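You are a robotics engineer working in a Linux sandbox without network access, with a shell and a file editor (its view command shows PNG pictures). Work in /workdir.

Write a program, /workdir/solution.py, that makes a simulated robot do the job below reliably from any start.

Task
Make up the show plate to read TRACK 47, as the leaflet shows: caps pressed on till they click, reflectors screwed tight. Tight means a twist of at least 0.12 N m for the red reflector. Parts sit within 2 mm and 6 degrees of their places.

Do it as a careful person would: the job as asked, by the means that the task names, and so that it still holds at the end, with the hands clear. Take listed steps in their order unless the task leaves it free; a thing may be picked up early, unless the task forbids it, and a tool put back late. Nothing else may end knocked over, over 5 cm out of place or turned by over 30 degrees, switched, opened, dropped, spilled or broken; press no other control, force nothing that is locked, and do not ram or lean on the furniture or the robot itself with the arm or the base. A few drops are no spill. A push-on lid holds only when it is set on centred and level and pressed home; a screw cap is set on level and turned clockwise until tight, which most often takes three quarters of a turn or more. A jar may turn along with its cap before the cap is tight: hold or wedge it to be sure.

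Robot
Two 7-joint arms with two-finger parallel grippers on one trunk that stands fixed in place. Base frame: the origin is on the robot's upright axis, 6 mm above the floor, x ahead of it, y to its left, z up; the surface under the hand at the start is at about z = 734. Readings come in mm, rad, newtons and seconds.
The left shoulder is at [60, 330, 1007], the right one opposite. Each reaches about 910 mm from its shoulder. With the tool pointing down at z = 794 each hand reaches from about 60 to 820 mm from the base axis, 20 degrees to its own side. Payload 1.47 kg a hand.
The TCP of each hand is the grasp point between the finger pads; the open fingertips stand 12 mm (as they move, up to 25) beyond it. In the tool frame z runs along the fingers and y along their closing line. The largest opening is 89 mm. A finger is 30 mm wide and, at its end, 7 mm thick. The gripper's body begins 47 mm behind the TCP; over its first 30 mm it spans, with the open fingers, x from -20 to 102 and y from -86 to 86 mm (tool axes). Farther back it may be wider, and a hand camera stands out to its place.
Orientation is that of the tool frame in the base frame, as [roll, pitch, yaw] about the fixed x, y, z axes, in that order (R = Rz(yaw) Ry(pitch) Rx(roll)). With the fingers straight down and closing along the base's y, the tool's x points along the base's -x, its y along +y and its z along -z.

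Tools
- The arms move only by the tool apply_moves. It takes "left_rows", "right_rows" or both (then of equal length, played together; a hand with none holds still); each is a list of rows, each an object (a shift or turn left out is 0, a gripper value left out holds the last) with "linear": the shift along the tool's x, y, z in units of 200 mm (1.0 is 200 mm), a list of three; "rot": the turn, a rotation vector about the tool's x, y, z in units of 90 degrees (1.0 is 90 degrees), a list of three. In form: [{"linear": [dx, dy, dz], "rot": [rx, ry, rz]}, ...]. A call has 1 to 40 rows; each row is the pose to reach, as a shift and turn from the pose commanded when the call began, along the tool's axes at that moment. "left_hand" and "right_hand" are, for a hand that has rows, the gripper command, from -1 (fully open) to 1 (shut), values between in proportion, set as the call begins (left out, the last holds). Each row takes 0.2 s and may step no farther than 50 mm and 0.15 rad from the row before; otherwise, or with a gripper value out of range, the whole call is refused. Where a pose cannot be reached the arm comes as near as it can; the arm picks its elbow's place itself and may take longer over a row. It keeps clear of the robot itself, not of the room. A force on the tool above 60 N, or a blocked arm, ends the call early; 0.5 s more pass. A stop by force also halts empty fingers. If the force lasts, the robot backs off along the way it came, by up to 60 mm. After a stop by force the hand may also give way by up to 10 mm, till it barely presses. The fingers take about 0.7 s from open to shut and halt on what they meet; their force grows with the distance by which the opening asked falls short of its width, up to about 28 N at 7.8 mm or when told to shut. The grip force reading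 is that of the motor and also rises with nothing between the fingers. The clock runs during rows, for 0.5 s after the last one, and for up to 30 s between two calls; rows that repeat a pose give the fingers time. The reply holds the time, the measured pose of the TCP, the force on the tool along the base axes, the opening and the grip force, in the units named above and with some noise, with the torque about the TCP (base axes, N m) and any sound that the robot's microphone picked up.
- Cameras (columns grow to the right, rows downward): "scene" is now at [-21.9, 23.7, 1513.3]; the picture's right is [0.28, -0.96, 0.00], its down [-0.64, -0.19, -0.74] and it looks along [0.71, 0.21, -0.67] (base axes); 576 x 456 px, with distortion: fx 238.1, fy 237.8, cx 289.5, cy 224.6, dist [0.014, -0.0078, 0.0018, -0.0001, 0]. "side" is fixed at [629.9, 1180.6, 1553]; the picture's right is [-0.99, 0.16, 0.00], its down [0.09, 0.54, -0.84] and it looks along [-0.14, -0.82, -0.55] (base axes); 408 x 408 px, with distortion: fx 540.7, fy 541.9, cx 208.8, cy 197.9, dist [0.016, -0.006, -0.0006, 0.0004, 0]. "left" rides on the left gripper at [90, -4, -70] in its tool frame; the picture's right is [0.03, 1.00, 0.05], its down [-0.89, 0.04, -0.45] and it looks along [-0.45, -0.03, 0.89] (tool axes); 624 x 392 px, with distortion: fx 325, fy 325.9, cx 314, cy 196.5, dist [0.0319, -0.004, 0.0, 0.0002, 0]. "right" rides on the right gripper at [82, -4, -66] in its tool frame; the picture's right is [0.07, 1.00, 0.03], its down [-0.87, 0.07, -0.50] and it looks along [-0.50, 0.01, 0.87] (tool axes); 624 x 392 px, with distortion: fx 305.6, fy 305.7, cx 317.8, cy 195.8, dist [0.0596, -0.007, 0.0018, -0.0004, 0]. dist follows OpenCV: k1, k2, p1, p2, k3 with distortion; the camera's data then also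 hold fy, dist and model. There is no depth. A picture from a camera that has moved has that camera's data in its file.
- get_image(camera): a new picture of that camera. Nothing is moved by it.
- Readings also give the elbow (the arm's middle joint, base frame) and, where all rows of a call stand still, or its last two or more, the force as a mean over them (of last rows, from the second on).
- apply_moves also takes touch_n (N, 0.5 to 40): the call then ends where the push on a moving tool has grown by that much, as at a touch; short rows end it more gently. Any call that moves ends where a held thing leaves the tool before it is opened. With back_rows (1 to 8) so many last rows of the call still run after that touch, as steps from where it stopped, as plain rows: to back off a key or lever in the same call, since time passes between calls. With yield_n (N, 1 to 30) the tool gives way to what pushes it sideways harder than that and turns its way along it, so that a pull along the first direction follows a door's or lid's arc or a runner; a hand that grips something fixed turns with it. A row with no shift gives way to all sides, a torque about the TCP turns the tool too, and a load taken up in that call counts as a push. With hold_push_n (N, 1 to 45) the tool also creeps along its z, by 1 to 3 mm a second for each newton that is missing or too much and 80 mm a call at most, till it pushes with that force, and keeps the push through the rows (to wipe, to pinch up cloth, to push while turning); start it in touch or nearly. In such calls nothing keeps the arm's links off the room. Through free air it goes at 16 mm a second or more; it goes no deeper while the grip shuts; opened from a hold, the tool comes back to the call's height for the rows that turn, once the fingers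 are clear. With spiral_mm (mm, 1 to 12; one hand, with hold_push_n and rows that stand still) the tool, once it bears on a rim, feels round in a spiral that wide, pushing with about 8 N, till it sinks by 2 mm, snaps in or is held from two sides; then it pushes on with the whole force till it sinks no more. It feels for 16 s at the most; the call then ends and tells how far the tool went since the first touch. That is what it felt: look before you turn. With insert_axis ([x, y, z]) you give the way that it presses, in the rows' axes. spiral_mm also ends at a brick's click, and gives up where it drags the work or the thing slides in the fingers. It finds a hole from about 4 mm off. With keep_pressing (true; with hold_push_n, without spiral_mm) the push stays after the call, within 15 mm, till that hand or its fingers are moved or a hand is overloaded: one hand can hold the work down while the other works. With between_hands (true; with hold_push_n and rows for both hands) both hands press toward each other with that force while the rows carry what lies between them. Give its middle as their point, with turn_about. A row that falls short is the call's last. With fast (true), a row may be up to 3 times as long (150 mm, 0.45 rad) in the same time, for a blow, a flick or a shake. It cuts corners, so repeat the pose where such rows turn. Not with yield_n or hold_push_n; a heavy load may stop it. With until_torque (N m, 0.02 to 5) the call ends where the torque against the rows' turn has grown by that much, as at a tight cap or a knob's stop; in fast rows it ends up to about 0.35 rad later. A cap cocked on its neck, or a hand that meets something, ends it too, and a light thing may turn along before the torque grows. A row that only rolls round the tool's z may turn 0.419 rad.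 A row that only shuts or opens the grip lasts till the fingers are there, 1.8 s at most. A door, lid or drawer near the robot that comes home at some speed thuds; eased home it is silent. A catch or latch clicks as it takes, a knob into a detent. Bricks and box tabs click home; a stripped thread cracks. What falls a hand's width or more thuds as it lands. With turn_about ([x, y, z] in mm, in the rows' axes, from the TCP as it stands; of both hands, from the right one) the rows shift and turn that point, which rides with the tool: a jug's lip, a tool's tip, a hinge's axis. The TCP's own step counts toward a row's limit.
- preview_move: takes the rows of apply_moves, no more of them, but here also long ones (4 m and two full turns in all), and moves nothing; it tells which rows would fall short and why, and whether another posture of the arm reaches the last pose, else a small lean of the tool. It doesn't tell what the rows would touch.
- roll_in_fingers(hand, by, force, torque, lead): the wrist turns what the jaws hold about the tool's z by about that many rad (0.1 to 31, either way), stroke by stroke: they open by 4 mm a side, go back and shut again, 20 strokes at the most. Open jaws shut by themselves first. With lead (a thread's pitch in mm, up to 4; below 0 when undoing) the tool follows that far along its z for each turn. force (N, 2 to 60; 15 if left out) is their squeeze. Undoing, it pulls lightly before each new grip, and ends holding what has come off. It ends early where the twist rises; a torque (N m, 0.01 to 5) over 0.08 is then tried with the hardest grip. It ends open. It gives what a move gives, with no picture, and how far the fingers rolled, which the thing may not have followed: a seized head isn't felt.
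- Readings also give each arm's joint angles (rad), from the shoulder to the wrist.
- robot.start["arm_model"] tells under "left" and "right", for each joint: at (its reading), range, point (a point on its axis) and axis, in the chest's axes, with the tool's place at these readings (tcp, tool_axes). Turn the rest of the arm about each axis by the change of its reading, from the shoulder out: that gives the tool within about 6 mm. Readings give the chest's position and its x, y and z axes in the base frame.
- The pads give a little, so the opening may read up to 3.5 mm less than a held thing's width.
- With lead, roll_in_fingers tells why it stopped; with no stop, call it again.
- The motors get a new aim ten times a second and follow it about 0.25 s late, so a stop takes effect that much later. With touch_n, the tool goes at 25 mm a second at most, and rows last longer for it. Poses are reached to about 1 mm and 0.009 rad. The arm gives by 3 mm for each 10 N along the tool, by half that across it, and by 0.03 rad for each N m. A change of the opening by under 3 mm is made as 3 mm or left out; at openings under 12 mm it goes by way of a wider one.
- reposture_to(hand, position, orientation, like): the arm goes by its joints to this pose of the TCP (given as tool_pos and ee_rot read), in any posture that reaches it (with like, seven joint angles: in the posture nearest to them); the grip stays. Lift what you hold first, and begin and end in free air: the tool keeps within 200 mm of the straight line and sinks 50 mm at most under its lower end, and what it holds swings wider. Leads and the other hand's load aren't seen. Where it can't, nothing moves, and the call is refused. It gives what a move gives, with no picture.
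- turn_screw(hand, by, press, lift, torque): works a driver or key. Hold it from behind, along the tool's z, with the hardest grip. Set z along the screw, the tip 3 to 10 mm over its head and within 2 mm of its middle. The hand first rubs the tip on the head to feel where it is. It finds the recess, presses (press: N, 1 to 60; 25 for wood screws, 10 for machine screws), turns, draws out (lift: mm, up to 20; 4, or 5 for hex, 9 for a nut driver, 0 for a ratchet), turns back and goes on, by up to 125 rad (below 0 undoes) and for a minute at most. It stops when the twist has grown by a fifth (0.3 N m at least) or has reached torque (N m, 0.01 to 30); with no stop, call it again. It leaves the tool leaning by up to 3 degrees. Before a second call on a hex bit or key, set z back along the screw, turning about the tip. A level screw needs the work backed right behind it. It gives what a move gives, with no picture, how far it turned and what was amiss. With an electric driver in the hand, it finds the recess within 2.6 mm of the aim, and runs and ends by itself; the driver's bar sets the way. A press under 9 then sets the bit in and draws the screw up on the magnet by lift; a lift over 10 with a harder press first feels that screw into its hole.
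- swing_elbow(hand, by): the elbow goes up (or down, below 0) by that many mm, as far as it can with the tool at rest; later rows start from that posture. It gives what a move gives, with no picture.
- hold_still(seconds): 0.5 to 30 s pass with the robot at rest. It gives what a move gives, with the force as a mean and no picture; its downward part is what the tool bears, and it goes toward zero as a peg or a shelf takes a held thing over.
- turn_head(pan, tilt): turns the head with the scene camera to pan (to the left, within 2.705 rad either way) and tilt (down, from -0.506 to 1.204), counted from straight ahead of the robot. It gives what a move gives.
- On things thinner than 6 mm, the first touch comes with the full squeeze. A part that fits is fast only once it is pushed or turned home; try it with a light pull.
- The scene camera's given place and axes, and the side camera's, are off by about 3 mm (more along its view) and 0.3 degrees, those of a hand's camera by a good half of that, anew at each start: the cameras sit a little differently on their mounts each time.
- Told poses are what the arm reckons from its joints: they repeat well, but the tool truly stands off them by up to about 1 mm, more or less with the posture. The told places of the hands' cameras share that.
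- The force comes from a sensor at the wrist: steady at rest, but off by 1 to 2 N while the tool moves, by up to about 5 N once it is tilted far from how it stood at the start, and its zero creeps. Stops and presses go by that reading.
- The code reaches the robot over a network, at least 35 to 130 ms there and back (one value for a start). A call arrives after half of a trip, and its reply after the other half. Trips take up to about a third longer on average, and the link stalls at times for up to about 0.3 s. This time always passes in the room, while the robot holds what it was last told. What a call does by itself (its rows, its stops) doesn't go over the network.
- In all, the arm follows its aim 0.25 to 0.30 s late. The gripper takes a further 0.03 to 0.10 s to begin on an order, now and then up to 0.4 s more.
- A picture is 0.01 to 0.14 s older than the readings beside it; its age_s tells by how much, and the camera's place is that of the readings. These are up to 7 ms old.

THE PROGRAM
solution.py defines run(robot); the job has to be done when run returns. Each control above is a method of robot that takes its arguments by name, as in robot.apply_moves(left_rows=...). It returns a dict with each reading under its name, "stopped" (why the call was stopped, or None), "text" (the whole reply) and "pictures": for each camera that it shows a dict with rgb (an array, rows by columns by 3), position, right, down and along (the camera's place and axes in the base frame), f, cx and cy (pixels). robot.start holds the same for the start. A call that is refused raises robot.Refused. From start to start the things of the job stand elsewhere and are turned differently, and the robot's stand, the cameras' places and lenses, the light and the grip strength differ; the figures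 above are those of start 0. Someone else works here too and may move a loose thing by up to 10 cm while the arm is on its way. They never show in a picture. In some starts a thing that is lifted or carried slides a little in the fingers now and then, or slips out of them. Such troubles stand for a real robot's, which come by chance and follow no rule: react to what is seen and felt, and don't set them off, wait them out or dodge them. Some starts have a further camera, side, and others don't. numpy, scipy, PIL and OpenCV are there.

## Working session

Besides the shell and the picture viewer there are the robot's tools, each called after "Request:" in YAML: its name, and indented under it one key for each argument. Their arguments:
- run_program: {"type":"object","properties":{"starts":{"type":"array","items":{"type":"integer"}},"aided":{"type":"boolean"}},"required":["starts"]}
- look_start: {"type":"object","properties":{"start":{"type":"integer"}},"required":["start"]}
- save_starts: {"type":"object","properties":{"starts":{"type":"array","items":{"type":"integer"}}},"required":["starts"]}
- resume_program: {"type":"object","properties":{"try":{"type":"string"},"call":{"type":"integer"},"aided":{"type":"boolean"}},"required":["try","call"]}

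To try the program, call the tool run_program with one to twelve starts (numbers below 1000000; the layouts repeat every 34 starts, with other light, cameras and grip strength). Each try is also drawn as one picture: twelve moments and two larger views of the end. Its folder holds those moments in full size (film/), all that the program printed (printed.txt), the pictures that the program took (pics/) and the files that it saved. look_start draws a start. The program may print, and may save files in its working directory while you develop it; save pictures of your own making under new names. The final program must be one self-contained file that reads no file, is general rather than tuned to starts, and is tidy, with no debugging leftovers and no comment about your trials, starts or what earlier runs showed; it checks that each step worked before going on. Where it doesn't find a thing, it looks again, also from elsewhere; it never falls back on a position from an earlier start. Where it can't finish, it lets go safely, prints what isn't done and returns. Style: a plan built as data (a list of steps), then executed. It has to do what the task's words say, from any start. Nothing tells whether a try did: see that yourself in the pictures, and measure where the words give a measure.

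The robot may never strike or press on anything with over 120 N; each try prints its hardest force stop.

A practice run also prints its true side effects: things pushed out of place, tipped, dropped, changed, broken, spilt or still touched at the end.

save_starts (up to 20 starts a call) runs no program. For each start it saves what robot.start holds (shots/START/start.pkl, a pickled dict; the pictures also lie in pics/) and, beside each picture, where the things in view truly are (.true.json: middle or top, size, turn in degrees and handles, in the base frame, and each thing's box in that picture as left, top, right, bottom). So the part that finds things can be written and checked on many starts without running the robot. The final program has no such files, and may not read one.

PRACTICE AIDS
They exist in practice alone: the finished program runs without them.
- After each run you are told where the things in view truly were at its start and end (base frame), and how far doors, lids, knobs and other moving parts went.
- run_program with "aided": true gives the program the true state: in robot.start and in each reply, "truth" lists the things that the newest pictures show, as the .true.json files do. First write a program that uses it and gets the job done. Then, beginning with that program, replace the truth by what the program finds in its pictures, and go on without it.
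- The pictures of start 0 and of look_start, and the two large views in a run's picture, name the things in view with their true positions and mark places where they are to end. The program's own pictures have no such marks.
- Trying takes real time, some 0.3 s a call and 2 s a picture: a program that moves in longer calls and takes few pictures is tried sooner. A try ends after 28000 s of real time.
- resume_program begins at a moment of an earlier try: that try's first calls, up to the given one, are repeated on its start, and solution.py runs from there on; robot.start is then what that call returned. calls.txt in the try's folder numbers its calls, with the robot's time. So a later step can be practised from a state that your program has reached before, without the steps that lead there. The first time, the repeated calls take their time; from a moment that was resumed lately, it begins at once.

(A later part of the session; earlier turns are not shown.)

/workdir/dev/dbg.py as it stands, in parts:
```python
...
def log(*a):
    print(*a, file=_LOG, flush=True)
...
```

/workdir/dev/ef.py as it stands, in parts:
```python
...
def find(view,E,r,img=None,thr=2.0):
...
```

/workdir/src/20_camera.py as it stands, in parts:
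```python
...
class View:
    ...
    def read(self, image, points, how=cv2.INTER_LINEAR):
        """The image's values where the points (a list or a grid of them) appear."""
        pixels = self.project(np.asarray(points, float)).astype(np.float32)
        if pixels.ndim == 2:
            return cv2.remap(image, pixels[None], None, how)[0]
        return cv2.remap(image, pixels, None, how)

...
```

```bash
cd /workdir && cat src/70_bench.py
```

```text
# ---------------------------------------------------------------- getting about the table

CARRY_HEIGHT = 42.0


class Thing:
    """A part of the kit, and where it was last seen."""

    def __init__(self, shape, frame):
        self.shape, self.pose, self.seated = shape, frame, False


class Bench:
    """The arms, what they know about the table, and how they move over it."""

    def __init__(self, robot):
        self.robot = robot
        self.arms = [Arm(robot, side) for side in ("left", "right")]
        self.plates, self.scale = {}, 1.0
        self.things, self.hunches, self.terrain = [], [], None

    @property
    def plate(self):
        return self.plates[self.arms[0]]

    def furnish(self, without=None):
        """Tells the terrain about the plate and the parts."""
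        def block(x, y, half_x, half_y, top):
            return Box(self.plate, self.scale * np.array([x - half_x, y - half_y, 0]),
                       self.scale * np.array([x + half_x, y + half_y, top]))

        self.terrain.furnish(
            [block(0, 0, *JIG_HALF, 3.4), block(0, 0, PLATE_HALF[0] + 7, PLATE_HALF[1] + 7, LEDGE)]
            + [block(x, y, 2.5, 2.5, PIN_TOP) for x in (-PIN_X, PIN_X) for y in (-PIN_Y, PIN_Y)]
            + [block(x, 0, 7, 7, STUD_TOP) for x in (-STUD_X, STUD_X)]
            + [box_of(thing.shape, thing.pose, self.scale) for thing in self.things if thing is not without])

    def route(self, arm, goal, outline):
        """Tool poses that lead to the goal within the arm's reach and clear of things; else None."""
        need = min(8, *(self.terrain.clearance([end], outline) - 3 for end in (arm.aim, goal)))
        pulls = ((0, 0), (70, 0), (0, 70), (70, 70), (170, 0), (0, 170), (170, 170))
        for pull, lift, long_way in itertools.product(pulls, (0, 40, 120), (False, True)):
            first, last = (shifted(end, (-back, 0, lift)) for end, back in zip((arm.aim, goal), pull))
            poses = between(arm.aim, first, 25) + between(first, last, 25, long_way) + between(last, goal, 25)
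            if (all(arm.joints_for(tool, slack=True) is not None for tool in poses[1:])
                    and self.terrain.clearance(poses, outline) >= need):
                return poses
        return None

    def travel(self, arm, goal, opening=None, load=None):
        """Takes the hand to the goal; load is the outline of what it holds."""
        outline = [hand_outline(width) for width in (arm.opening, opening) if width is not None]
        poses = self.route(arm, goal, np.vstack(outline + ([] if load is None else [load])))
        if poses is None:
            raise Trouble(f"the {arm.side} hand finds no free way")
        arm.cruise(poses, opening)

    def widen_home(self, arm):
        """Swings the arm's resting place outward, as far as there is ample room."""
        for degrees in range(45, 0, -5):
            about_shoulder = flat(arm.shoulder, -arm.sign * degrees * DEG) @ pose(-arm.shoulder)
            if self.terrain.clearance([about_shoulder @ arm.home], hand_outline(WIDEST)) > 120:
                arm.home = about_shoulder @ arm.home
                return

    def park(self, arm):
        if not arm.parked:
            self.furnish()
            self.travel(arm, arm.home)

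    def give_way_to(self, arm):
        for other in self.arms:
            if other is not arm:
                self.park(other)

    def viewpoint(self, arm, place, height, turn):
        """A free tool pose at the height from which the camera has the place in view; else None."""
        bearing = arm.bearing(place)
        axes, inward = tool_axes(bearing + math.pi + turn), spin(UP * bearing) @ (-1, 0, 0)
        tool = pose(place + UP * height - axes[:, 0] * (arm.mount[0, 3] - 0.3 * (height + 70)), axes)
        for pull in range(0, 260, 15):
            goal = shifted(tool, inward * pull)
            if arm.joints_for(goal) is not None and self.terrain.clearance([goal], hand_outline(WIDEST)) > 12:
                return goal
        return None

    def views_of(self, place, height, turns):
        """Pictures of a place from several sides, and the arm that took them."""
        arm = min(self.arms, key=lambda arm: norm(place[:2] - arm.shoulder[:2]) + 150 * arm.parked)
        self.give_way_to(arm)
        self.furnish()
        views = []
        for turn in turns:
            goal = self.viewpoint(arm, np.array([*place[:2], self.terrain.table]), height, arm.sign * turn)
            if goal is not None:
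                with contextlib.suppress(Trouble):
                    self.travel(arm, goal)
                    views.append(arm.look())
        return arm, views

    def overview(self, arm, turn):
        """Pictures of the arm's half of the table, from well above all that stands on it."""
        views = []
        for x, out, yaw, pitch in ((480, 240, 25, 0), (470, 70, 90, -17), (660, 70, 90, -17), (650, 120, 5, 0),
                                   (690, 300, 25, -5), (690, 300, 90, -5), (470, 190, 160, 0), (500, 300, 90, 0)):
            goal = pose((x, -arm.sign * out, arm.home[2, 3]), tool_axes(-arm.sign * (yaw + turn) * DEG, pitch * DEG))
            arm.cruise(between(arm.aim, goal, 40))
            views.append(arm.look())
        return views

    def touch_table(self, arm, goal):
        """Lowers the fingertips to what lies under the goal; tells its height."""
        arm.feel(shifted(goal, UP * (self.terrain.table - sole(goal, arm.opening))), 5, 8)
        return sole(arm.tool, arm.opening)

    def calibrate(self, arm, views):
        """Measures the plate and the camera's seat in the arm's own reckoning; adds to its views."""
        self.give_way_to(arm)
        for turn, height in ((2.3, 150), (1.55, 70), (0.5, 150), (-0.4, 70), (-1.55, 70), (-2.3, 150)):
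            goal = self.viewpoint(arm, self.plate[:3, 3], height, arm.sign * turn)
            if goal is not None:
                self.travel(arm, goal)
                views.append(arm.look())
        places = [carry(self.plate, (x, y, CARRY_HEIGHT + 25)) for y in range(-80, -260, -20) for x in (0, -40, 40)]
        goals = [pose(place, tool_axes(-arm.sign * 90 * DEG)) for place in places]
        goal = max(goals, key=lambda tool: min(15, self.terrain.clearance(
            [shifted(tool, -UP * CARRY_HEIGHT)], hand_outline(20))))
        self.travel(arm, goal, 20)
        table = self.touch_table(arm, goal)
        arm.move(goal)
        guess = shifted(self.plate, UP * (table - self.plate[2, 3]))
        found = max((fit(views, PLATE, guess @ flat((0, 0, 0), turn), self.scale, (5, 5, 0), (0.002, 0.002, 0.02),
                         (9, 7, 5, 3, 2, 1.5, 1.5), stretch=0.02, calibrate=True) for turn in (0, math.pi)),
                    key=lambda result: result.share)
        if found.share < 0.35:
            raise Trouble(f"the {arm.side} camera can't make out the plate")
        self.plates[arm], arm.camera_offset = found.pose, found.offset
        for view in views:
            view.correct(found.offset)
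        return found.scale

    def map_table(self, views):
        self.terrain = Terrain(views, self.plate[2, 3], [arm.shoulder for arm in self.arms])
        self.terrain.level(box_of(PLATE, self.plate, self.scale, 8))
        for thing in self.things:
            self.terrain.level(box_of(thing.shape, thing.pose, self.scale, 12))
        self.furnish()

    def survey(self):
        """Finds the plate, the parts and the free room between them."""
        for arm in self.arms:
            arm.reposture(arm.home)
        views = {arm: [] for arm in self.arms}
        for turn in (0, 40):
            for arm in self.arms:
                views[arm] += self.overview(arm, turn)
            found = find_plate(sum(views.values(), []), TABLE_NEAR)
            if found:
                break
        else:
            raise Trouble("the back plate is nowhere to be seen")
        self.plates, self.scale = dict.fromkeys(self.arms, found.pose), found.scale
        self.map_table(sum(views.values(), []))
        for arm in self.arms:
            self.widen_home(arm)
        self.scale = float(np.mean([self.calibrate(arm, views[arm]) for arm in self.arms[::-1]]))
        views = sum(views.values(), [])
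        self.things = [Thing(shape, frame) for shape, frame in find_parts(views, self.plate[2, 3], self.scale)]
        self.map_table(views)
        self.terrain.carve_slopes(views)

    def loose(self, shape):
        return [thing for thing in self.things if thing.shape is shape and not thing.seated]

    def forget(self, thing, near):
        """Notes that a thing has to be found anew, most likely near the given pose."""
        self.things = [other for other in self.things if other is not thing]
        self.hunches.append(near[:3, 3])

    def look_about(self, place):
        """Adds the parts around a place that aren't known yet."""
        _, views = self.views_of(place, 150, (1.55, -1.55))
        for shape, frame in find_parts(views, self.terrain.table, self.scale):
            on_plate = np.all(np.abs((inverse(self.plate) @ frame)[:2, 3]) < np.multiply(PLATE_HALF, self.scale) + 10)
            if not on_plate:
                self.things = [thing for thing in self.things if thing.seated or apart(frame, thing.pose) > 12]
                self.things.append(Thing(shape, frame))
                self.terrain.level(box_of(shape, frame, self.scale, 12))

    def seek(self, shape):
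        """Looks for the things that went missing, and all over the table till a part is found."""
        while self.hunches:
            self.look_about(self.hunches.pop())
        places = carry(self.plate, list(itertools.product(range(-400, 401, 200), (-170, 0, 150), [0])))
        for place in sorted(places, key=lambda place: norm(place - self.plate[:3, 3])):
            if not self.loose(shape):
                self.look_about(place)
        if not self.loose(shape):
            raise Trouble(f"no {shape.name} is to be seen")
        return self.loose(shape)
```

```bash
cd /workdir && cat src/75_job.py src/80_plan.py; cat dev/dbg.py dev/state.py dev/S dev/L dev/V dev/build.sh
```

```text
# ---------------------------------------------------------------- handling the parts

# target: where the thing is to go; final: whether that is its seat or only a handier place.
Errand = namedtuple("Errand", "thing arm grip target final")

# The height over the table at which a part meets the plate, and how far above its seat it may
# come to rest before it is fastened.
FITS = {"tile": (FLOOR + 10.2, 2.3), "rail": (PIN_TOP, 4), "cap": (PIN_TOP, 4), "reflector": (STUD_TOP, 6)}


class Job(Bench):
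    """Fetches the parts and puts them on the plate."""

    def seat_pose(self, arm, seat):
        return self.plates[arm] @ pose(np.multiply(seat, self.scale))

    def hover(self, frame, grip):
        """The tool pose from which a part at the frame is approached, and at which it is carried."""
        tool = frame @ grip.hold
        return backed(tool, max(15, self.terrain.table + CARRY_HEIGHT - frame[2, 3]) / -tool[2, 2])

    def room_for(self, arm, frame, grip):
        """The hand's clearance with a part at the frame, or None if the arm can't get there."""
        tools = [frame @ grip.hold]
        if arm.joints_for(tools[0]) is None:
            return None
        tools.append(self.hover(frame, grip))
        if arm.joints_for(tools[1]) is None or any(apart(tools[0], other.home) < 220
                                                   for other in self.arms if other is not arm):
            return None
        return min(self.terrain.clearance(tools, hand_outline(opening)) for opening in (grip.width, grip.gap))

    def direct_errands(self, thing, frame, seat):
        """The ways, each with its merit, to take a thing from the frame straight to the seat."""
        shape = thing.shape
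        for arm, grip in itertools.product(self.arms, seating_grips(shape, self.scale)):
            room = self.room_for(arm, frame, grip)
            if room is not None and room > 2:
                first = arm.joints_for(frame @ grip.hold)
                for turn in np.arange(0, 6.2, shape.period or 45 * DEG):
                    target = self.seat_pose(arm, seat) @ flat((0, 0, 0), turn)
                    if self.room_for(arm, target, grip) is not None:
                        last = arm.joints_for(target @ grip.hold)
                        yield (min(room, 15) - abs(last[6] - first[6]) - abs(last[6]) + 3 * min(last[3], 1.4)
                               + 2 * (not arm.parked)), Errand(thing, arm, grip, target, True)

    def fetching_errand(self, things, seat):
        """The best way to move one of the things to where it can be taken to the seat."""
        options = []
        for thing, arm, grip in itertools.product(things, self.arms, fetching_grips(things[0].shape, self.scale)):
            room = self.room_for(arm, thing.pose, grip)
            if room is not None and room > 0:
                _, pitch, roll = angles_of(grip.hold)
                merit = -40 / (room + 2) - 6 * abs(pitch) - 30 * abs(roll) - 0.02 * abs(grip.hold[0, 3])
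                options.append((merit, thing, arm, grip))
        places = sorted(itertools.product(range(-240, 241, 30), range(-95, -280, -30)), key=norm)
        for _, thing, arm, grip in sorted(options, key=lambda option: -option[0])[:20]:
            self.furnish(thing)
            for place, turn in itertools.product(places, (0, 2, 1, 3)):
                target = self.seat_pose(arm, (*place, 0)) @ flat((0, 0, 0), turn * 90 * DEG)
                if (self.terrain.clearance([target], outline_of(thing.shape, self.scale)) > 22
                        and (self.room_for(arm, target, grip) or 0) > 10
                        and all(any(self.direct_errands(thing, shifted(target, (x, 0, 0)), seat)) for x in (0, 15))):
                    return Errand(thing, arm, grip, target, False)
        raise Trouble(f"neither hand can get at the {things[0].shape.name}")

    def choose(self, shape, seat):
        things = self.seek(shape)
        options = []
        for thing in things:
            self.furnish(thing)
            options += self.direct_errands(thing, thing.pose, seat)
        if options:
            return max(options, key=lambda option: option[0])[1]
        return self.fetching_errand(things[-1:], seat)

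    def sight(self, arm, thing, rise):
        """Looks at a thing from close by, and notes exactly where it lies."""
        found = fit([arm.look()], thing.shape, thing.pose, self.scale, (2, 2, rise),
                    (0, 0, 0.05 * bool(thing.shape.period)), (7, 5, 3, 2, 1.5))
        if found.share < 0.35:
            raise Trouble(f"the {thing.shape.name} has moved")
        thing.pose = found.pose

    def take(self, errand):
        """Picks the part up; tells the tool's pose in its frame."""
        thing, arm, grip = errand[:3]
        self.give_way_to(arm)
        self.furnish(thing)
        self.travel(arm, self.hover(thing.pose, grip), grip.gap)
        self.sight(arm, thing, 1)
        arm.move(self.hover(thing.pose, grip))
        table = self.touch_table(arm, thing.pose @ grip.hold)
        if table > self.terrain.table + 3:
            raise Trouble("something is in the fingers' way")
        thing.pose[2, 3] = table
        self.sight(arm, thing, 0.1)
        arm.move(thing.pose @ grip.hold)
        arm.grasp(grip.width)
        miss = (inverse(arm.aim) @ arm.tool)[:3, 3]
        arm.move(self.hover(thing.pose, grip), 10)
        return grip.hold @ pose(miss * (1, 0, 1))

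    def held_pose(self, view, shape, hold):
        """The tool's pose in the frame of the part that it holds, as the view shows it."""
        closing = np.abs(hold[:3, 1])
        found = fit([view], shape, view.tool @ inverse(hold), self.scale, (1.5, 1.5, 0.5),
                    (0.005 + 0.015 * closing) * bool(shape.period), (7, 5, 3, 2, 1.5))
        if found.share < 0.3:
            raise Trouble(f"the {shape.name} has slid in the fingers")
        return inverse(found.pose) @ view.tool

    def plate_in(self, views, arm, covers=()):
        """The plate's pose as the views show it; it has a little play in its jig."""
        covers = [*covers, *(box_of(thing.shape, thing.pose, self.scale, 1) for thing in self.things if thing.seated)]
        return fit(views, PLATE, self.plates[arm], self.scale, (0.7, 0.7, 0.4), (0, 0, 0.003), (4, 3, 2, 1.5),
                   covers).pose

    def carry_to(self, errand):
        thing, arm, grip, target, _ = errand
        self.furnish(thing)
        self.travel(arm, self.hover(target, grip), load=outline_of(thing.shape, self.scale, inverse(grip.hold)))

    def let_go(self, errand, opening):
        errand.arm.ease()
        errand.arm.set_fingers(opening)
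        errand.arm.move(self.hover(errand.target, errand.grip), 10)
        errand.thing.pose = errand.target

    def set_down(self, errand):
        self.carry_to(errand)
        errand.arm.feel(errand.target @ errand.grip.hold, 6, 4)
        self.let_go(errand, errand.grip.gap)

    def insert(self, arm, goal, limit):
        """Lowers a held part till it is less than limit above the goal, feeling about if it catches."""
        nudge = np.zeros(3)
        for attempt in range(12):
            if arm.feel(shifted(goal, nudge), 30, 3) < limit:
                return
            miss = (arm.tool - goal)[:3, 3] * (1, 1, 0)
            nudge = spin(UP * 2.4 * attempt) @ (0.6 * math.sqrt(attempt), 0, 0) - 0.5 * (miss - nudge)
            arm.move(shifted(arm.aim, UP * 4), rest=0)
            arm.move(shifted(goal, nudge + UP * (arm.aim - goal)[2, 3]), rest=0)
        raise Trouble("the part doesn't go into its seat")

    def put(self, errand, hold):
        """Brings the held part over its seat by sight, lowers it by feel and lets go."""
        thing, arm, grip, target, _ = errand
        entry, limit = FITS[thing.shape.kind]
        on_plate = inverse(self.plates[arm]) @ target
        self.carry_to(errand)
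        for rise in (7, 1.5):
            view = arm.look()
            hold = self.held_pose(view, thing.shape, hold)
            load = box_of(thing.shape, view.tool @ inverse(hold), self.scale, 1)
            target = self.plate_in([view], arm, [load]) @ on_plate
            arm.move(shifted(target @ hold, UP * (entry * self.scale - on_plate[2, 3] + rise)), 5, touch_n=3)
        self.insert(arm, target @ hold, limit)
        return errand._replace(target=target, grip=grip._replace(hold=hold))

    def touch_top(self, errand):
        """Sets the shut fingers on the part; tells how far that stands above its seat."""
        thing, arm, _, target, _ = errand
        arm.set_fingers(0)
        top = target[:3, 3] + UP * (thing.shape.height * self.scale + fingertip(0))
        goal = pose(top, tool_axes(angles_of(arm.aim)[0]))
        arm.move(shifted(goal, UP * 12), 10)
        return arm.feel(goal, 7, 3)

    def misfit(self, views, arm, thing):
        """How far the views show a part from its seat: the distance and the angle."""
        seat = self.plate_in(views, arm) @ inverse(self.plates[arm]) @ thing.pose
        covers = [box_of(other.shape, other.pose, self.scale) for other in self.things
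                  if other.seated and other is not thing]
        found = fit(views, thing.shape, seat, self.scale, 1, 0.02 * bool(thing.shape.period), (5, 3, 2, 1.5), covers)
        off = inverse(seat) @ found.pose
        return (norm(off[:3, 3]), norm(spin_of(off[:3, :3]))) if found.share > 0.3 else (math.inf, math.pi)

    def lay(self, errand):
        self.let_go(errand, errand.grip.width + 5)
        errand.thing.seated = True
        distance, angle = self.misfit([errand.arm.look()], errand.arm, errand.thing)
        if distance > 3 or angle > 6 * DEG:
            raise Trouble(f"the {errand.thing.shape.name} doesn't lie in its place")

    def press_on(self, errand):
        arm = errand.arm
        self.let_go(errand, errand.grip.gap)
        clicked = abs(self.touch_top(errand)) < 4 and arm.press_till_click(44)
        arm.move(self.hover(errand.target, errand.grip), 10)
        if not clicked:
            raise Trouble("the cap didn't click")

    def screw_on(self, errand):
        arm, twist = errand.arm, 0.0
        for _ in range(4):
            above = arm.tool[2, 3] - (errand.target @ errand.grip.hold)[2, 3]
            if arm.screw(15, 1.5 * TIGHT, THREAD_PITCH if above > 0.5 else 0.1):
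                arm.set_fingers(0)
                twist = arm.twist(2.5 * TIGHT)
                if twist > 1.25 * TIGHT:
                    break
        arm.set_fingers(errand.grip.gap)
        arm.move(self.hover(errand.target, errand.grip), 10)
        above = self.touch_top(errand)
        log("  REFL", twist, above)
        arm.move(self.hover(errand.target, errand.grip), 10)
        if twist < TIGHT or abs(above) > 2:
            raise Trouble("the reflector didn't screw down tight")

    def recover(self, errand):
        """Empties the hand gently and lifts it clear."""
        thing, arm, grip = errand[:3]
        if arm.held:
            with contextlib.suppress(Trouble):
                self.lift_clear(arm, grip)
                self.set_down(errand._replace(target=thing.pose))
        if arm.held:
            with contextlib.suppress(Trouble):
                self.touch_table(arm, arm.aim)
                arm.ease()
        arm.set_fingers(max(arm.opening, grip.width) + 5)
        self.forget(thing, arm.aim @ inverse(grip.hold))
        self.lift_clear(arm, grip)
        arm.reposture(arm.aim)

    def lift_clear(self, arm, grip):
        arm.move(self.hover(arm.aim @ inverse(grip.hold), grip), 10)

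    def mount(self, shape, seat, fasten):
        """Puts a part of the shape at its seat (in the plate's frame) and fastens it."""
        for _ in range(12):
            errand = self.choose(shape, seat)
            errand.arm.sounds = ""
            try:
                hold = self.take(errand)
                if errand.final:
                    errand = self.put(errand, hold)
                    fasten(self, errand)
                    errand.thing.pose, errand.thing.seated = errand.target, True
                    return
                self.set_down(errand)
            except Trouble as trouble:
                print(f"Once more, since {trouble}.")
                self.recover(errand)
        raise Trouble(f"the {shape.name} won't go on")
# ---------------------------------------------------------------- the plan

Step = namedtuple("Step", "title action details")

SIDES, ROWS = {"left": -1, "right": 1}, {"top": 1, "bottom": -1}
PLAN = [
    Step("find the plate and the parts", Job.survey, ()),
    *(Step(f"lay tile {sign} in its pocket", Job.mount, (TILES[sign], (x, 0, FLOOR), Job.lay))
      for sign, x in POCKETS.items()),
    *(Step(f"lay the {row} clamp rail over its pins", Job.mount, (RAIL, (0, y * PIN_Y, LEDGE), Job.lay))
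      for row, y in ROWS.items()),
    *(Step(f"press the {row} {side} cap on", Job.mount, (CAP, (x * PIN_X, y * PIN_Y, CAP_SEAT), Job.press_on))
      for side, x in SIDES.items() for row, y in ROWS.items()),
    *(Step(f"screw the {side} reflector tight", Job.mount, (REFLECTOR, (x * STUD_X, 0, BOSS), Job.screw_on))
      for side, x in SIDES.items()),
]


def run(robot):
    job, steps = Job(robot), list(PLAN)
    try:
        while steps:
            steps[0].action(job, *steps[0].details)
            del steps[0]
        print("Done: the plate reads TRACK 47.")
    except (Trouble, robot.Refused) as trouble:
        print(f"Stopped, since {trouble}. Not done: {'; '.join(step.title for step in steps)}.")
    for arm in job.arms:
        with contextlib.suppress(Trouble, robot.Refused):
            job.park(arm)
import pickle as _pk, traceback as _tb
np.set_printoptions(precision=2, suppress=True, linewidth=200)
_LOG = open('log.txt', 'w')
def log(*a):
    print(*a, file=_LOG, flush=True)
def P6(T):
    return f"{np.round(T[:3,3],2)} {np.round(Rotation.from_matrix(T[:3,:3]).as_euler('xyz')/DEG,1)}"
class Rec:
    def __init__(self, robot):
        self.r = robot; self.Refused = robot.Refused; self.start = robot.start
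        self.calls = [('start', {}, self.strip(robot.start))]
    def strip(self, rep):
        rep = dict(rep); rep['pictures'] = {c: {k: v for k, v in p.items() if k != 'rgb'} for c, p in rep.get('pictures', {}).items()}
        return rep
    def near(self, rep, side):
        r = [c[2] for c in self.calls if not isinstance(c[2], str) and side + '_tool_pos' in c[2]][-1]
        T = pose(r[side + '_tool_pos'], Rotation.from_euler('xyz', r[side + '_ee_rot']).as_matrix())
        for t in rep.get('truth') or []:
            if _WANT[0] in t['name'] and 'centre' in t:
                p = carry(inverse(T), t['centre'])
                if norm(p[:2]) < (100 if 'rail' in t['name'] else 20): log('     true', t['name'], t['centre'], 'yaw', t['yaw'], 'tilt', t['tilt'], 'in tool', np.round(p, 1))
    def __getattr__(self, name):
        def call(**k):
            try:
                rep = getattr(self.r, name)(**k)
            except self.Refused as e:
                self.calls.append((name, k, str(e))); log('  REFUSED', name, e); raise
            self.calls.append((name, k, self.strip(rep)))
            n = len(self.calls) - 1
            if name == 'get_image':
                log(f'   #{n} pic')
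                self.near(rep, k['camera'])
            else:
                s = k.get('hand') or ('left' if 'left_rows' in k else 'right')
                odd = [l for l in rep['text'].split('\n') if not l.startswith(('time_s', 'left_', 'right_', 'chest', 'head', 'left joints allow', 'right joints allow'))]
                o = {a: (round(b, 2) if isinstance(b, float) else b) for a, b in k.items() if 'rows' not in a and a not in ('position', 'orientation', 'like', 'hand')}
                if s + '_tool_pos' in rep:
                    log(f"   #{n} {rep['time_s']} {name[:5]} {s[0]} {len(k.get(s+'_rows',[]))} {o or ''} {rep[s+'_tool_pos']} F{rep[s+'_force']} Tz{rep[s+'_ft_torque'][2]} w{rep[s+'_grip_width']} q3={rep[s+'_elbow'][1]}", ' | '.join(odd).replace('the force on the tool changed by as much as was asked','touch').replace("; the commanded pose now lies on the row's line, as far along as the tool got",'').replace('stopped in row','row').replace(' (left hand)','').replace(' (right hand)',''))
            return rep
        return call
_fit = fit
def fit(views, shape, guess, *a, **k):
    r = _fit(views, shape, guess, *a, **k)
    who = _tb.extract_stack(limit=2)[0].name
    if who not in ('spot', 'find_plate'):
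        log(f"  fit[{who}] {shape.name} share {r.share:.2f}/{r.count} d {P6(inverse(guess) @ r.pose)} at {np.round(r.pose[:3,3],1)} s{r.scale:.4f}", np.round(r.offset*[1,1,1,1e3,1e3,1e3],1) if k.get('calibrate') else '')
    return r
_WANT = ['?']
def _wrap():
    mount, take, recover, feel = Job.mount, Job.take, Job.recover, Arm.feel
    def m(self, shape, seat, f):
        n = len(self.robot.calls) - 1
        log('==', shape.name, seat, 'call', n); _WANT[0] = shape.kind; save_state(self, f'state{n}.pkl')
        mount(self, shape, seat, f)
    def t(self, e):
        log(' = take', e.thing.shape.name, e.arm.side, 'final' if e.final else 'STAGE', P6(e.thing.pose), 'grip', np.round(angles_of(e.grip.hold) / DEG), np.round(e.grip.hold[:3, 3]), '->', P6(e.target))
        return take(self, e)
    def r(self, e):
        import sys; log('!! TROUBLE', sys.exc_info()[1]); recover(self, e)
    def f(self, *a):
        g = feel(self, *a); log(f'  gap[{_tb.extract_stack(limit=2)[0].name}] {_WANT[0]} {g:.2f}'); return g
    Job.mount, Job.take, Job.recover, Arm.feel = m, t, r, f
    PLAN[:] = [s._replace(action=m) if s.action is mount else s for s in PLAN]
_wrap()
_run = run
def run(robot):
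    rec = Rec(robot)
    try:
        _run(rec)
    except Exception:
        log(_tb.format_exc()); raise
    finally:
        _pk.dump(rec.calls, open('calls.pkl', 'wb'))
import pickle
SH={s.name:s for s in [*TILES.values(),RAIL,CAP,REFLECTOR]}
def save_state(b,name='state.pkl'):
    pickle.dump(dict(plates=[b.plates[a] for a in b.arms],off=[a.camera_offset for a in b.arms],homes=[a.home for a in b.arms],scale=b.scale,things=[(t.shape.name,t.pose,t.seated) for t in b.things],h=b.terrain.heights.astype(np.float16)),open(name,'wb'))
def load_state(b,name):
    d=pickle.load(open(name,'rb')); b.scale=d['scale']
    for a,p,o,h in zip(b.arms,d['plates'],d['off'],d['homes']): b.plates[a]=p; a.camera_offset=o; a.home=h
    for n,p,*r in d['things']:
        b.things.append(Thing(SH[n],p)); b.things[-1].seated=bool(r and r[0])
    t=b.terrain=Terrain.__new__(Terrain); t.table=b.plate[2,3]; t.grid=level_grid(flat((560,0,t.table)),(540,810),CELL); t.heights=np.float32(d['h']); b.furnish()
#!/bin/bash
# S run: one line per event
grep -h '^==\|^ = \|^!!\|REFL\|heard\|leant\|REFUSED\|Error' /workdir/runs/$1/log.txt | sed 's/^ *#\([0-9]*\) .*\] F/#\1 F/; s/q3=[-0-9.]*//' | cut -c1-${W:-150}
#!/bin/bash
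# L run [from-pattern]: condensed log
sed -n "/${2:-.}/,\$p" /workdir/runs/$1*/log.txt | grep -v ' pic' | sed 's/q3=[-0-9.]*//; s/apply//; s/ s[01]\.[0-9]* $//' | cut -c1-${W:-200}
#!/usr/bin/env python3
# V run first last [crop]: montage of pictures by log call number
import sys; sys.path.insert(0,'/workdir/dev')
from replay import *
R=Replay(glob.glob(f'runs/{sys.argv[1]}*')[0]); a,b=int(sys.argv[2]),int(sys.argv[3]); crop=len(sys.argv)>4
ims=[]
for n,f in R.files.items():
    if a<=n<=b:
        im=cv2.imread(f)[::-1,::-1]; im=np.uint8(255*(im/255.)**0.75); im=np.ascontiguousarray(im[0:280,160:470] if crop else im)
        cv2.putText(im,str(n),(4,im.shape[0]-6),0,0.6,(0,255,255),2); ims.append(im)
cv2.imwrite('dev/m1.png',mont(ims,min(len(ims),5 if crop else 3),1.0 if crop else 0.7))
#!/bin/bash
# build.sh [main file]: solution.py from the sources, with another run() appended if given
cd /workdir
python3 - "$@" <<'P'
import glob,sys
open('solution.py','w').write('\n\n\n'.join(open(f).read().strip('\n') for f in sorted(glob.glob('src/*.py'))+sys.argv[1:])+'\n')
P
python3 -m py_compile solution.py && wc -l solution.py
```

```bash
cd /workdir && ls runs | tail -8; for s in 0 4 9 12 28; do echo "--- $s"; grep -h '^!!' runs/026_start$s/log.txt | sort | uniq -c; done; grep -B12 -m2 'fingers shut to' runs/026_start28/log.txt | cut -c1-190
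```

```text
023_start7
024_start3
025_start3
026_start0
026_start12
026_start28
026_start4
026_start9
--- 0
      1 !! TROUBLE the part doesn't go into its seat
--- 4
      1 !! TROUBLE the part doesn't go into its seat
      1 !! TROUBLE the tile 7 has moved
      1 !! TROUBLE the tile A has moved
--- 9
      2 !! TROUBLE the left fingers shut to 44 mm, not 42
      5 !! TROUBLE the left fingers shut to 45 mm, not 42
      1 !! TROUBLE the left fingers shut to 47 mm, not 42
      1 !! TROUBLE the left fingers shut to 48 mm, not 42
      1 !! TROUBLE the part slipped from the left hand
--- 12
      3 !! TROUBLE the left fingers shut to 46 mm, not 43
      2 !! TROUBLE the left fingers shut to 48 mm, not 43
      7 !! TROUBLE the left fingers shut to 49 mm, not 43
--- 28
      1 !! TROUBLE the left fingers shut to 45 mm, not 43
      1 !! TROUBLE the left fingers shut to 46 mm, not 43
      4 !! TROUBLE the left fingers shut to 48 mm, not 43
      1 !! TROUBLE the tile A has moved
     true letter r tile [742.0, 55.0, 741.0] yaw -10.0 tilt 0 in tool [-8.1  0.3 66.8]
  fit[sight] tile R share 0.96/233 d [-0.63 -0.15 -0.2 ] [0. 0. 0.] at [742.3  54.8 738.2] s1.0022 
   #104 178.5 apply l 2  [731.4, 56.9, 807.3] F[-0.1, 0.0, -0.1] Tz0.01 w57.1 q3=166.1 
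   #105 180.9 apply l 9 {'touch_n': 2.5} [742.5, 55.1, 766.9] F[-0.1, 0.5, 0.4] Tz-0.01 w57.1 q3=166.8 
   #106 183.2 apply l 14 {'touch_n': 2.5} [742.8, 54.9, 761.9] F[-0.3, 0.3, 0.5] Tz0.0 w57.1 q3=166.1 row 9: touch
   #107 184.2 apply l 2  [742.9, 54.8, 761.9] F[-1.2, 0.6, 3.0] Tz0.01 w57.1 q3=166.0 
  gap[touch_table] tile -0.17
   #108 pic
     true letter r tile [742.0, 55.0, 741.0] yaw -10.0 tilt 0 in tool [-6.6 -0.  19.8]
  fit[sight] tile R share 0.69/233 d [-0.18 -0.25  0.04] [ 0.  0. -0.] at [742.1  54.6 737.5] s1.0022 
   #109 185.3 apply l 2  [742.7, 54.8, 764.7] F[-0.1, 0.2, -0.1] Tz0.0 w57.1 q3=167.0 
   #110 187.2 apply l 3 {'left_hand': 0.13} [742.8, 54.8, 765.0] F[-0.3, 0.2, 0.1] Tz0.0 w48.0 q3=167.0 
!! TROUBLE the left fingers shut to 48 mm, not 43
--
     true letter r tile [742.0, 55.0, 741.0] yaw -10.0 tilt 0 in tool [-7.4  0.4 66. ]
  fit[sight] tile R share 0.98/233 d [-0.   -0.12  0.43] [0. 0. 0.] at [742.5  55.2 738. ] s1.0022 
   #120 208.4 apply l 2  [730.7, 57.3, 807.7] F[-0.2, 0.1, 0.0] Tz0.0 w56.9 q3=210.0 
   #121 210.8 apply l 9 {'touch_n': 2.5} [743.2, 55.1, 767.0] F[-0.3, 0.4, 0.1] Tz-0.01 w56.9 q3=205.9 
   #122 213.1 apply l 14 {'touch_n': 2.5} [743.1, 55.4, 762.2] F[-0.5, 0.5, 0.5] Tz-0.01 w56.9 q3=206.0 row 8: touch
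   #123 214.1 apply l 2  [743.3, 55.3, 762.2] F[-1.8, 1.0, 2.8] Tz-0.01 w56.9 q3=206.0 
  gap[touch_table] tile 0.09
   #124 pic
     true letter r tile [742.0, 55.0, 741.0] yaw -10.0 tilt 0 in tool [-7.1  0.5 20. ]
  fit[sight] tile R share 0.67/233 d [ 0.14 -0.26  0.03] [0. 0. 0.] at [742.6  54.9 737.7] s1.0022 
   #125 215.2 apply l 2  [743.3, 55.2, 765.1] F[-0.3, 0.1, -0.1] Tz0.0 w56.9 q3=206.2 
   #126 217.1 apply l 3 {'left_hand': 0.13} [743.3, 55.2, 765.4] F[-0.3, 0.2, 0.3] Tz0.0 w47.5 q3=206.2 
!! TROUBLE the left fingers shut to 48 mm, not 43
```

```bash
cd /workdir && python3 - <<'E'
import pickle,re,numpy as np
for s in (0,4,9,12,28):
    L=open(f'runs/026_start{s}/log.txt').read().split('\n')
    print('---',s)
    for i,l in enumerate(L):
        if l.startswith(' = take tile'):
            # find grasp
            tz=None
            for j in range(i+1,min(i+40,len(L))):
                if 'gap[touch_table]' in L[j]:
                    tz=L[j-1]
                    for k in range(j+1,j+12):
                        if "_hand'" in L[k]:
                            g=lambda t: (eval(re.search(r'(\[[-\d., ]+\]) F',t).group(1)), eval(re.search(r'F(\[[-\d., ]+\])',t).group(1)), float(re.search(r' w([\d.]+)',t).group(1)))
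                            a=g(tz); b=g(L[k]); 
                            print(l[8:32], l[l.find('grip'):l.find('->')], 'touch',a[0][2],a[1][2],a[2],'| shut',b[0][2],b[1],b[2])
                            break
                    break
E
```

```text
--- 0
tile T left final [424.2 grip [180.  -0.   0.] [-8.  0. 28.]  touch 755.6 4.7 58.0 | shut 762.0 [0.2, 0.2, -0.2] 43.5
tile R left final [632.8 grip [180.  -0.   0.] [ 3.  0. 28.]  touch 756.1 2.9 58.0 | shut 763.1 [0.4, 0.1, -0.2] 44.1
tile A left STAGE [805.5 grip [-90.  16.   0.] [-0. -0. 29.]  touch 762.2 2.3 40.1 | shut 764.1 [0.3, 0.5, -0.8] 25.6
tile A left final [491.4 grip [180.  -0.   0.] [ 0.  0. 28.]  touch 756.0 3.2 57.6 | shut 762.8 [0.0, -0.3, -0.1] 43.5
tile C left STAGE [733.9 grip [90. -0.  0.] [ 0.  0. 26.]  touch 758.7 2.8 40.1 | shut 760.8 [0.4, -0.2, -0.3] 25.6
tile C left final [460.9 grip [180.  -0.   0.] [ 0.  0. 28.]  touch 756.2 2.8 57.2 | shut 762.2 [0.0, -0.1, 0.1] 43.5
tile K left final [389.2 grip [180.  -0.   0.] [ 0.  0. 28.]  touch 755.5 5.1 58.0 | shut 762.3 [0.2, -0.1, -0.5] 43.5
tile 4 left final [722.7 grip [180.  -0.   0.] [-3.  0. 28.]  touch 756.1 3.0 58.0 | shut 762.8 [0.1, -0.3, 0.2] 43.5
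tile 7 left final [485.9 grip [180.  -0.   0.] [ 8.  0. 28.]  touch 756.0 3.9 57.2 | shut 762.9 [-0.1, 0.0, -0.3] 43.5
--- 4
tile T left final [461.5 grip [180.  -0.   0.] [-8.  0. 28.]  touch 763.4 4.1 56.9 | shut 769.4 [0.2, 0.4, -0.1] 42.9
tile R left final [692.8 grip [180.  -0.   0.] [ 3.  0. 28.]  touch 763.6 3.1 57.3 | shut 769.9 [0.2, 0.2, 0.0] 42.9
tile A left STAGE [692.0 grip [90. 32.  0.] [-0. -1. 30.]  touch 770.2 3.2 38.6 | shut 772.2 [0.4, -0.2, -0.1] 25.4
tile A left final [ 482. grip [180.  -0.   0.] [ 0.  0. 28.]  touch 763.5 3.2 56.9 | shut 769.9 [0.4, 0.0, -0.1] 42.9
tile A left final [ 489. grip [180.  -0.   0.] [ 0.  0. 28.]  touch 763.5 3.2 56.9 | shut 769.9 [0.4, 0.0, -0.1] 42.9
tile C left STAGE [738.2 grip [ 0. -0.  0.] [ 0.  0. 25.]  touch 763.6 2.6 57.3 | shut 769.1 [0.3, 0.0, 3.0] 42.9
tile C right final [ 482 grip [ 0. -0.  0.] [ 0.  0. 28.]  touch 762.8 3.9 56.9 | shut 768.9 [0.1, -0.1, -0.2] 42.9
tile K left STAGE [526.4 grip [90. -0.  0.] [ 0.  0. 26.]  touch 766.1 3.7 38.6 | shut 767.8 [0.5, 0.2, 0.1] 25.4
tile K right final [ 482 grip [ 0. -0.  0.] [ 0.  0. 28.]  touch 762.9 4.3 57.3 | shut 769.1 [-0.3, -0.1, -0.1] 42.9
tile K right final [ 480 grip [ 0. -0.  0.] [ 0.  0. 28.]  touch 762.5 4.2 57.3 | shut 768.9 [0.1, 0.1, 0.0] 42.9
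tile 4 left STAGE [768.7 grip [  0. -32.   0.] [ 1.  0. 29.]  touch 768.8 3.1 56.9 | shut 773.3 [1.3, -0.6, 3.3] 42.9
tile 4 right final [ 482 grip [ 0. -0.  0.] [-3.  0. 28.]  touch 762.8 4.1 57.3 | shut 769.1 [-0.4, 0.1, 0.0] 42.9
tile 7 left STAGE [861.4 grip [  0. -40.   0.] [ 3.  0. 29.]  touch 768.6 3.0 57.3 | shut 773.1 [0.3, 0.0, 3.2] 42.9
tile 7 right final [ 482 grip [ 0. -0.  0.] [ 8.  0. 28.]  touch 764.9 3.0 57.3 | shut 764.2 [-0.4, -0.2, 0.7] 62.4
tile 7 right final [ 480 grip [ 0. -0.  0.] [ 8.  0. 28.]  touch 762.7 4.0 56.6 | shut 769.8 [-0.6, -0.5, 3.4] 42.9
--- 9
tile T left final [672.1 grip [180.  -0.   0.] [-8.  0. 28.]  touch 762.8 3.4 56.8 | shut 769.4 [-0.3, 0.2, 0.2] 42.8
tile R left final [479.2 grip [180.  -0.   0.] [ 4.  0. 28.]  touch 763.4 4.6 56.4 | shut 769.9 [-0.6, 0.4, 0.3] 42.8
tile R left final [478.8 grip [180.  -0.   0.] [ 4.  0. 28.]  touch 763.2 4.2 55.9 | shut 769.2 [-0.5, 0.1, 0.0] 42.3
tile A left final [479.4 grip [180.  -0.   0.] [ 0.  0. 28.]  touch 763.3 3.7 55.9 | shut 769.3 [-0.2, 0.3, 0.0] 42.3
tile C left STAGE [474.2 grip [180.  -8.   0.] [-3.  0. 26.]  touch 765.0 6.0 56.4 | shut 769.0 [-0.1, 0.1, 2.4] 44.4
tile C left STAGE [474.8 grip [180.  -8.   0.] [-3.  0. 26.]  touch 764.8 5.3 56.8 | shut 768.9 [-0.3, 0.3, 1.8] 45.3
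tile C left STAGE [475.0 grip [180.  -8.   0.] [-3.  0. 26.]  touch 765.0 4.8 55.9 | shut 769.0 [-0.5, 0.5, 3.4] 44.9
tile C left STAGE [475.4 grip [180.  -8.   0.] [-3.  0. 26.]  touch 765.0 4.7 55.9 | shut 769.2 [-0.4, 0.4, 3.4] 44.9
tile C left STAGE [476.1 grip [180.  -8.   0.] [-3.  0. 26.]  touch 764.8 4.5 57.3 | shut 768.0 [-0.1, 0.2, 0.1] 47.6
tile C left STAGE [476.3 grip [180.  -8.   0.] [-3.  0. 26.]  touch 765.0 4.8 56.8 | shut 769.0 [-0.6, 0.5, 2.7] 44.9
tile C left STAGE [477.2 grip [180.  -8.   0.] [-3.  0. 26.]  touch 764.9 5.1 55.9 | shut 769.2 [-0.7, 0.1, 2.9] 44.9
tile C left STAGE [478.2 grip [180.  -8.   0.] [-3.  0. 26.]  touch 764.8 4.9 56.8 | shut 769.0 [-0.3, 0.1, 3.0] 44.4
tile C left STAGE [478.9 grip [180.  -8.   0.] [-3.  0. 26.]  touch 765.0 4.4 56.8 | shut 768.2 [-0.3, 0.3, 0.3] 47.1
tile C left STAGE [478.9 grip [180.  -8.   0.] [-3.  0. 26.]  touch 764.9 4.3 56.8 | shut 769.7 [-1.1, -0.1, 4.0] 42.3
tile C left final [ 534. grip [180.  -0.   0.] [ 0.  0. 28.]  touch 763.1 2.7 55.9 | shut 769.0 [-0.1, 0.1, 0.0] 42.3
tile K left STAGE [795.6 grip [ 90. -32.  -0.] [ 0.  1. 30.]  touch 768.9 2.9 38.9 | shut 770.7 [-0.5, 0.3, 0.2] 25.3
tile K left final [ 534. grip [180.  -0.   0.] [ 0.  0. 28.]  touch 762.8 3.7 56.4 | shut 768.9 [0.0, 0.1, 0.2] 42.8
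tile 4 left STAGE [539.6 grip [-90.  24.   0.] [-0. -0. 30.]  touch 769.9 4.6 38.9 | shut 772.1 [-0.2, -0.1, 0.1] 25.3
tile 4 right final [ 534 grip [180.  -0.   0.] [-4.  0. 28.]  touch 764.4 3.8 55.9 | shut 770.1 [0.5, -0.4, -0.3] 42.3
tile 7 left STAGE [715.6 grip [ 0. -0.  0.] [ 0.  0. 25.]  touch 762.8 3.3 56.8 | shut 767.8 [-0.5, 0.3, 3.3] 42.3
tile 7 right final [ 534 grip [180.  -0.   0.] [ 8.  0. 28.]  touch 764.1 4.1 55.9 | shut 770.2 [0.7, -0.5, 0.3] 42.3
--- 12
tile T left STAGE [721.6 grip [ 0. 24.  0.] [ 1.  0. 29.]  touch 772.1 3.2 56.8 | shut 776.4 [0.0, 0.1, 2.5] 45.5
tile T left STAGE [720.4 grip [ 0. 24.  0.] [ 1.  0. 29.]  touch 772.0 3.1 57.5 | shut 775.1 [-0.3, -0.2, 0.0] 48.8
tile T left STAGE [720.6 grip [ 0. 24.  0.] [ 1.  0. 29.]  touch 772.0 3.0 57.3 | shut 775.2 [-0.6, 0.2, 0.4] 48.8
tile T left STAGE [719.7 grip [ 0. 24.  0.] [ 1.  0. 29.]  touch 772.2 2.8 57.5 | shut 775.4 [-0.3, 0.3, 0.0] 48.1
tile T left STAGE [719.7 grip [ 0. 24.  0.] [ 1.  0. 29.]  touch 771.8 2.4 57.5 | shut 775.2 [-0.4, 0.4, -0.1] 48.8
tile T left STAGE [719.2 grip [ 0. 24.  0.] [ 1.  0. 29.]  touch 772.2 2.5 57.3 | shut 775.5 [-0.5, 0.4, -0.6] 48.3
tile T left STAGE [720.0 grip [ 0. 24.  0.] [ 1.  0. 29.]  touch 771.9 2.7 57.5 | shut 775.1 [-0.3, 0.6, -0.5] 48.8
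tile T left STAGE [719.5 grip [ 0. 24.  0.] [ 1.  0. 29.]  touch 772.1 2.3 57.5 | shut 776.4 [0.8, 0.4, 1.9] 46.0
tile T left STAGE [718.7 grip [180. -40.   0.] [-3.  0. 29.]  touch 772.5 2.2 57.3 | shut 775.3 [0.0, 0.1, -0.2] 48.8
tile T left STAGE [718.6 grip [180. -40.   0.] [-3.  0. 29.]  touch 772.3 3.1 57.5 | shut 776.5 [0.1, 0.2, -0.7] 46.5
tile T left STAGE [720.5 grip [180. -40.   0.] [-3.  0. 29.]  touch 772.5 2.5 57.3 | shut 775.2 [0.1, 0.4, -0.8] 49.2
tile T left STAGE [720.8 grip [180. -40.   0.] [-3.  0. 29.]  touch 772.5 3.1 56.8 | shut 775.0 [0.0, 0.4, 0.0] 49.2
--- 28
tile T left final [442.1 grip [180.  -0.   0.] [-8.  0. 28.]  touch 758.7 3.8 57.1 | shut 765.5 [-0.1, 0.2, 0.0] 42.8
tile R left STAGE [742.9 grip [180. -16.   0.] [ 0. -0. 28.]  touch 761.9 3.0 57.1 | shut 765.0 [-0.3, 0.2, 0.1] 48.0
tile R left STAGE [742.5 grip [180. -16.   0.] [ 0. -0. 28.]  touch 762.2 2.8 56.9 | shut 765.4 [-0.3, 0.2, 0.3] 47.5
tile R left STAGE [742.5 grip [180. -16.   0.] [ 0. -0. 28.]  touch 761.9 3.0 57.1 | shut 767.8 [0.3, 0.6, 2.5] 42.8
tile R left final [506.3 grip [180.  -0.   0.] [ 3.  0. 28.]  touch 758.4 3.4 57.6 | shut 765.3 [-0.2, 0.2, -0.1] 42.8
tile A left STAGE [582.5 grip [90. -0.  0.] [ 0.  0. 26.]  touch 761.0 4.1 39.1 | shut 763.2 [-0.2, 0.0, 0.1] 25.2
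tile A right final [506. grip [ 0. -0.  0.] [ 0.  0. 28.]  touch 759.2 3.1 56.9 | shut 765.2 [0.3, -0.6, -0.2] 42.8
tile A right final [514. grip [ 0. -0.  0.] [ 0.  0. 28.]  touch 759.2 3.1 56.9 | shut 765.2 [0.3, -0.6, -0.2] 42.8
tile C left STAGE [695.0 grip [ 0. 24.  0.] [ 1.  0. 29.]  touch 762.8 3.6 56.9 | shut 765.8 [-0.7, -0.5, 0.1] 48.4
tile C left STAGE [695.1 grip [ 0. 24.  0.] [ 1.  0. 29.]  touch 762.9 3.9 57.1 | shut 767.5 [-0.2, -1.2, 3.5] 44.9
tile C left STAGE [692.3 grip [ 0. 24.  0.] [ 1.  0. 29.]  touch 762.9 3.8 56.9 | shut 766.1 [-0.6, -0.8, 0.3] 48.0
tile C left STAGE [692.5 grip [ 0. 24.  0.] [ 1.  0. 29.]  touch 763.2 2.7 56.9 | shut 767.3 [-0.7, -1.1, 3.8] 45.6
tile C left STAGE [688.4 grip [ 0. 24.  0.] [ 1.  0. 29.]  touch 763.0 3.4 56.9 | shut 767.9 [-0.8, -1.0, 4.2] 42.8
tile C right final [506. grip [ 0. -0.  0.] [ 0.  0. 28.]  touch 759.0 3.7 57.1 | shut 765.9 [0.3, -0.4, -0.3] 42.8
tile K right final [454. grip [180.  -0.   0.] [ 0.  0. 28.]  touch 759.0 3.7 57.1 | shut 765.4 [0.0, -0.3, -0.2] 43.2
tile 4 right STAGE [741. grip [180.   8.   0.] [ 3. -0. 26.]  touch 761.2 3.1 57.1 | shut 766.3 [0.4, -0.1, 2.6] 42.8
tile 4 right final [507. grip [ 0. -0.  0.] [-3.  0. 28.]  touch 758.7 3.7 57.1 | shut 765.0 [0.0, 0.0, -0.3] 43.2
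tile 7 right final [648. grip [ 0. -0.  0.] [ 8.  0. 28.]  touch 759.3 2.4 57.1 | shut 765.7 [-0.2, 0.2, -0.4] 42.8
```

```bash
cd /workdir && awk '/take tile A left STAGE/{f=1} f{print} /tile A has moved/{exit}' runs/026_start28/log.txt | cut -c1-170 | sed 's/q3=[-0-9.]*//'
```

```text
 = take tile A left STAGE [582.58 212.31 737.61] [ 0.   0.  30.3] grip [90. -0.  0.] [ 0.  0. 26.] -> [506.33 -64.62 737.63] [-0.   0.   4.5]
   #175 292.9 repos l 0  [605.5, -118.9, 807.4] F[-0.5, 0.0, 0.2] Tz0.01 w48.0  
   #176 296.9 apply l 16 {'left_hand': 0.11} [582.6, 212.3, 805.2] F[-0.3, -0.3, 0.1] Tz0.01 w39.1  
   #177 pic
     true letter a tile [582.0, 213.0, 741.0] yaw 30.0 tilt 0 in tool [-1.   0.3 64.2]
  fit[sight] tile A share 0.97/193 d [-0.19  0.1  -0.15] [ 0.  0. -0.] at [582.4 212.3 737.5] s1.0022 
   #178 297.9 apply l 2  [582.6, 212.3, 805.2] F[-0.4, -0.3, 0.1] Tz0.0 w39.1  
   #179 300.1 apply l 8 {'touch_n': 2.5} [582.4, 212.3, 766.0] F[-0.2, -0.1, 0.0] Tz0.01 w39.1  
   #180 302.2 apply l 14 {'touch_n': 2.5} [582.5, 212.0, 761.0] F[-0.1, -0.1, 0.2] Tz0.01 w39.1  row 7: touch
   #181 303.2 apply l 2  [582.5, 212.1, 761.0] F[-2.0, 0.5, 4.1] Tz0.0 w39.1  
  gap[touch_table] tile -0.26
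   #182 pic
     true letter a tile [582.0, 213.0, 741.0] yaw 30.0 tilt 0 in tool [-1.1  0.  20. ]
  fit[sight] tile A share 0.81/193 d [-0.14  0.39  0.01] [ 0.  0. -0.] at [582.  212.6 737.3] s1.0022 
   #183 304.2 apply l 2  [581.9, 212.3, 763.3] F[-0.1, 0.1, 0.1] Tz0.0 w39.1  
   #184 305.8 apply l 3 {'left_hand': 0.52} [581.9, 212.4, 763.2] F[-0.2, 0.0, 0.1] Tz0.0 w25.2  
   #185 307.6 apply l 6  [582.2, 212.5, 805.4] F[-0.1, -0.1, 0.0] Tz0.0 w25.2  
   #186 308.7 repos l 0  [582.3, 212.3, 805.4] F[-0.5, 0.0, -0.4] Tz0.0 w25.2  
   #187 312.1 apply l 14  [506.4, -64.8, 805.5] F[-0.3, 0.2, -0.2] Tz0.01 w25.2  
   #188 314.3 apply l 8 {'touch_n': 2.5} [506.2, -65.0, 769.5] F[-0.3, 0.0, 0.2] Tz0.0 w25.2  
   #189 316.7 apply l 11 {'touch_n': 2.5} [507.0, -65.4, 763.2] F[-0.3, -0.1, 0.5] Tz0.0 w25.2  row 9: touch
   #190 317.7 apply l 2  [506.6, -64.5, 763.0] F[0.2, -0.5, 3.0] Tz0.0 w25.2  
  gap[set_down] tile -0.37
   #191 318.5 apply l 1  [506.5, -64.3, 763.1] F[-0.4, 0.0, 1.0] Tz0.0 w25.2  
   #192 319.9 apply l 3 {'left_hand': 0.11} [506.5, -64.4, 763.0] F[-0.2, -0.3, 0.1] Tz0.0 w39.6  
   #193 321.7 apply l 6  [506.3, -64.4, 805.1] F[-0.2, 0.0, -0.1] Tz0.0 w39.6  
 = take tile A right final [506.33 -64.62 737.63] [-0.   0.   4.5] grip [ 0. -0.  0.] [ 0.  0. 28.] -> [ 608.88 -144.34  743.96] [  0.    0.1 -85.5]
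   #194 322.8 repos l 0  [506.2, -64.7, 805.4] F[-0.2, -0.1, 0.0] Tz0.0 w39.6  
   #195 327.2 apply l 19  [500.1, 300.6, 1009.9] F[-0.6, -0.4, -0.2] Tz0.0 w39.6  
   #196 332.0 apply r 19 {'right_hand': -0.28} [506.1, -65.2, 805.8] F[0.3, -0.2, -0.5] Tz0.0 w56.4  
   #197 pic
     true letter a tile [513.0, -63.0, 741.0] yaw 4.0 tilt 0 in tool [-7.2  1.6 64.8]
  fit[sight] tile A share 0.15/193 d [-1.59  0.25 -0.02] [0.  0.  0.9] at [504.7 -64.5 737.6] s1.0022 
!! TROUBLE the tile A has moved
```

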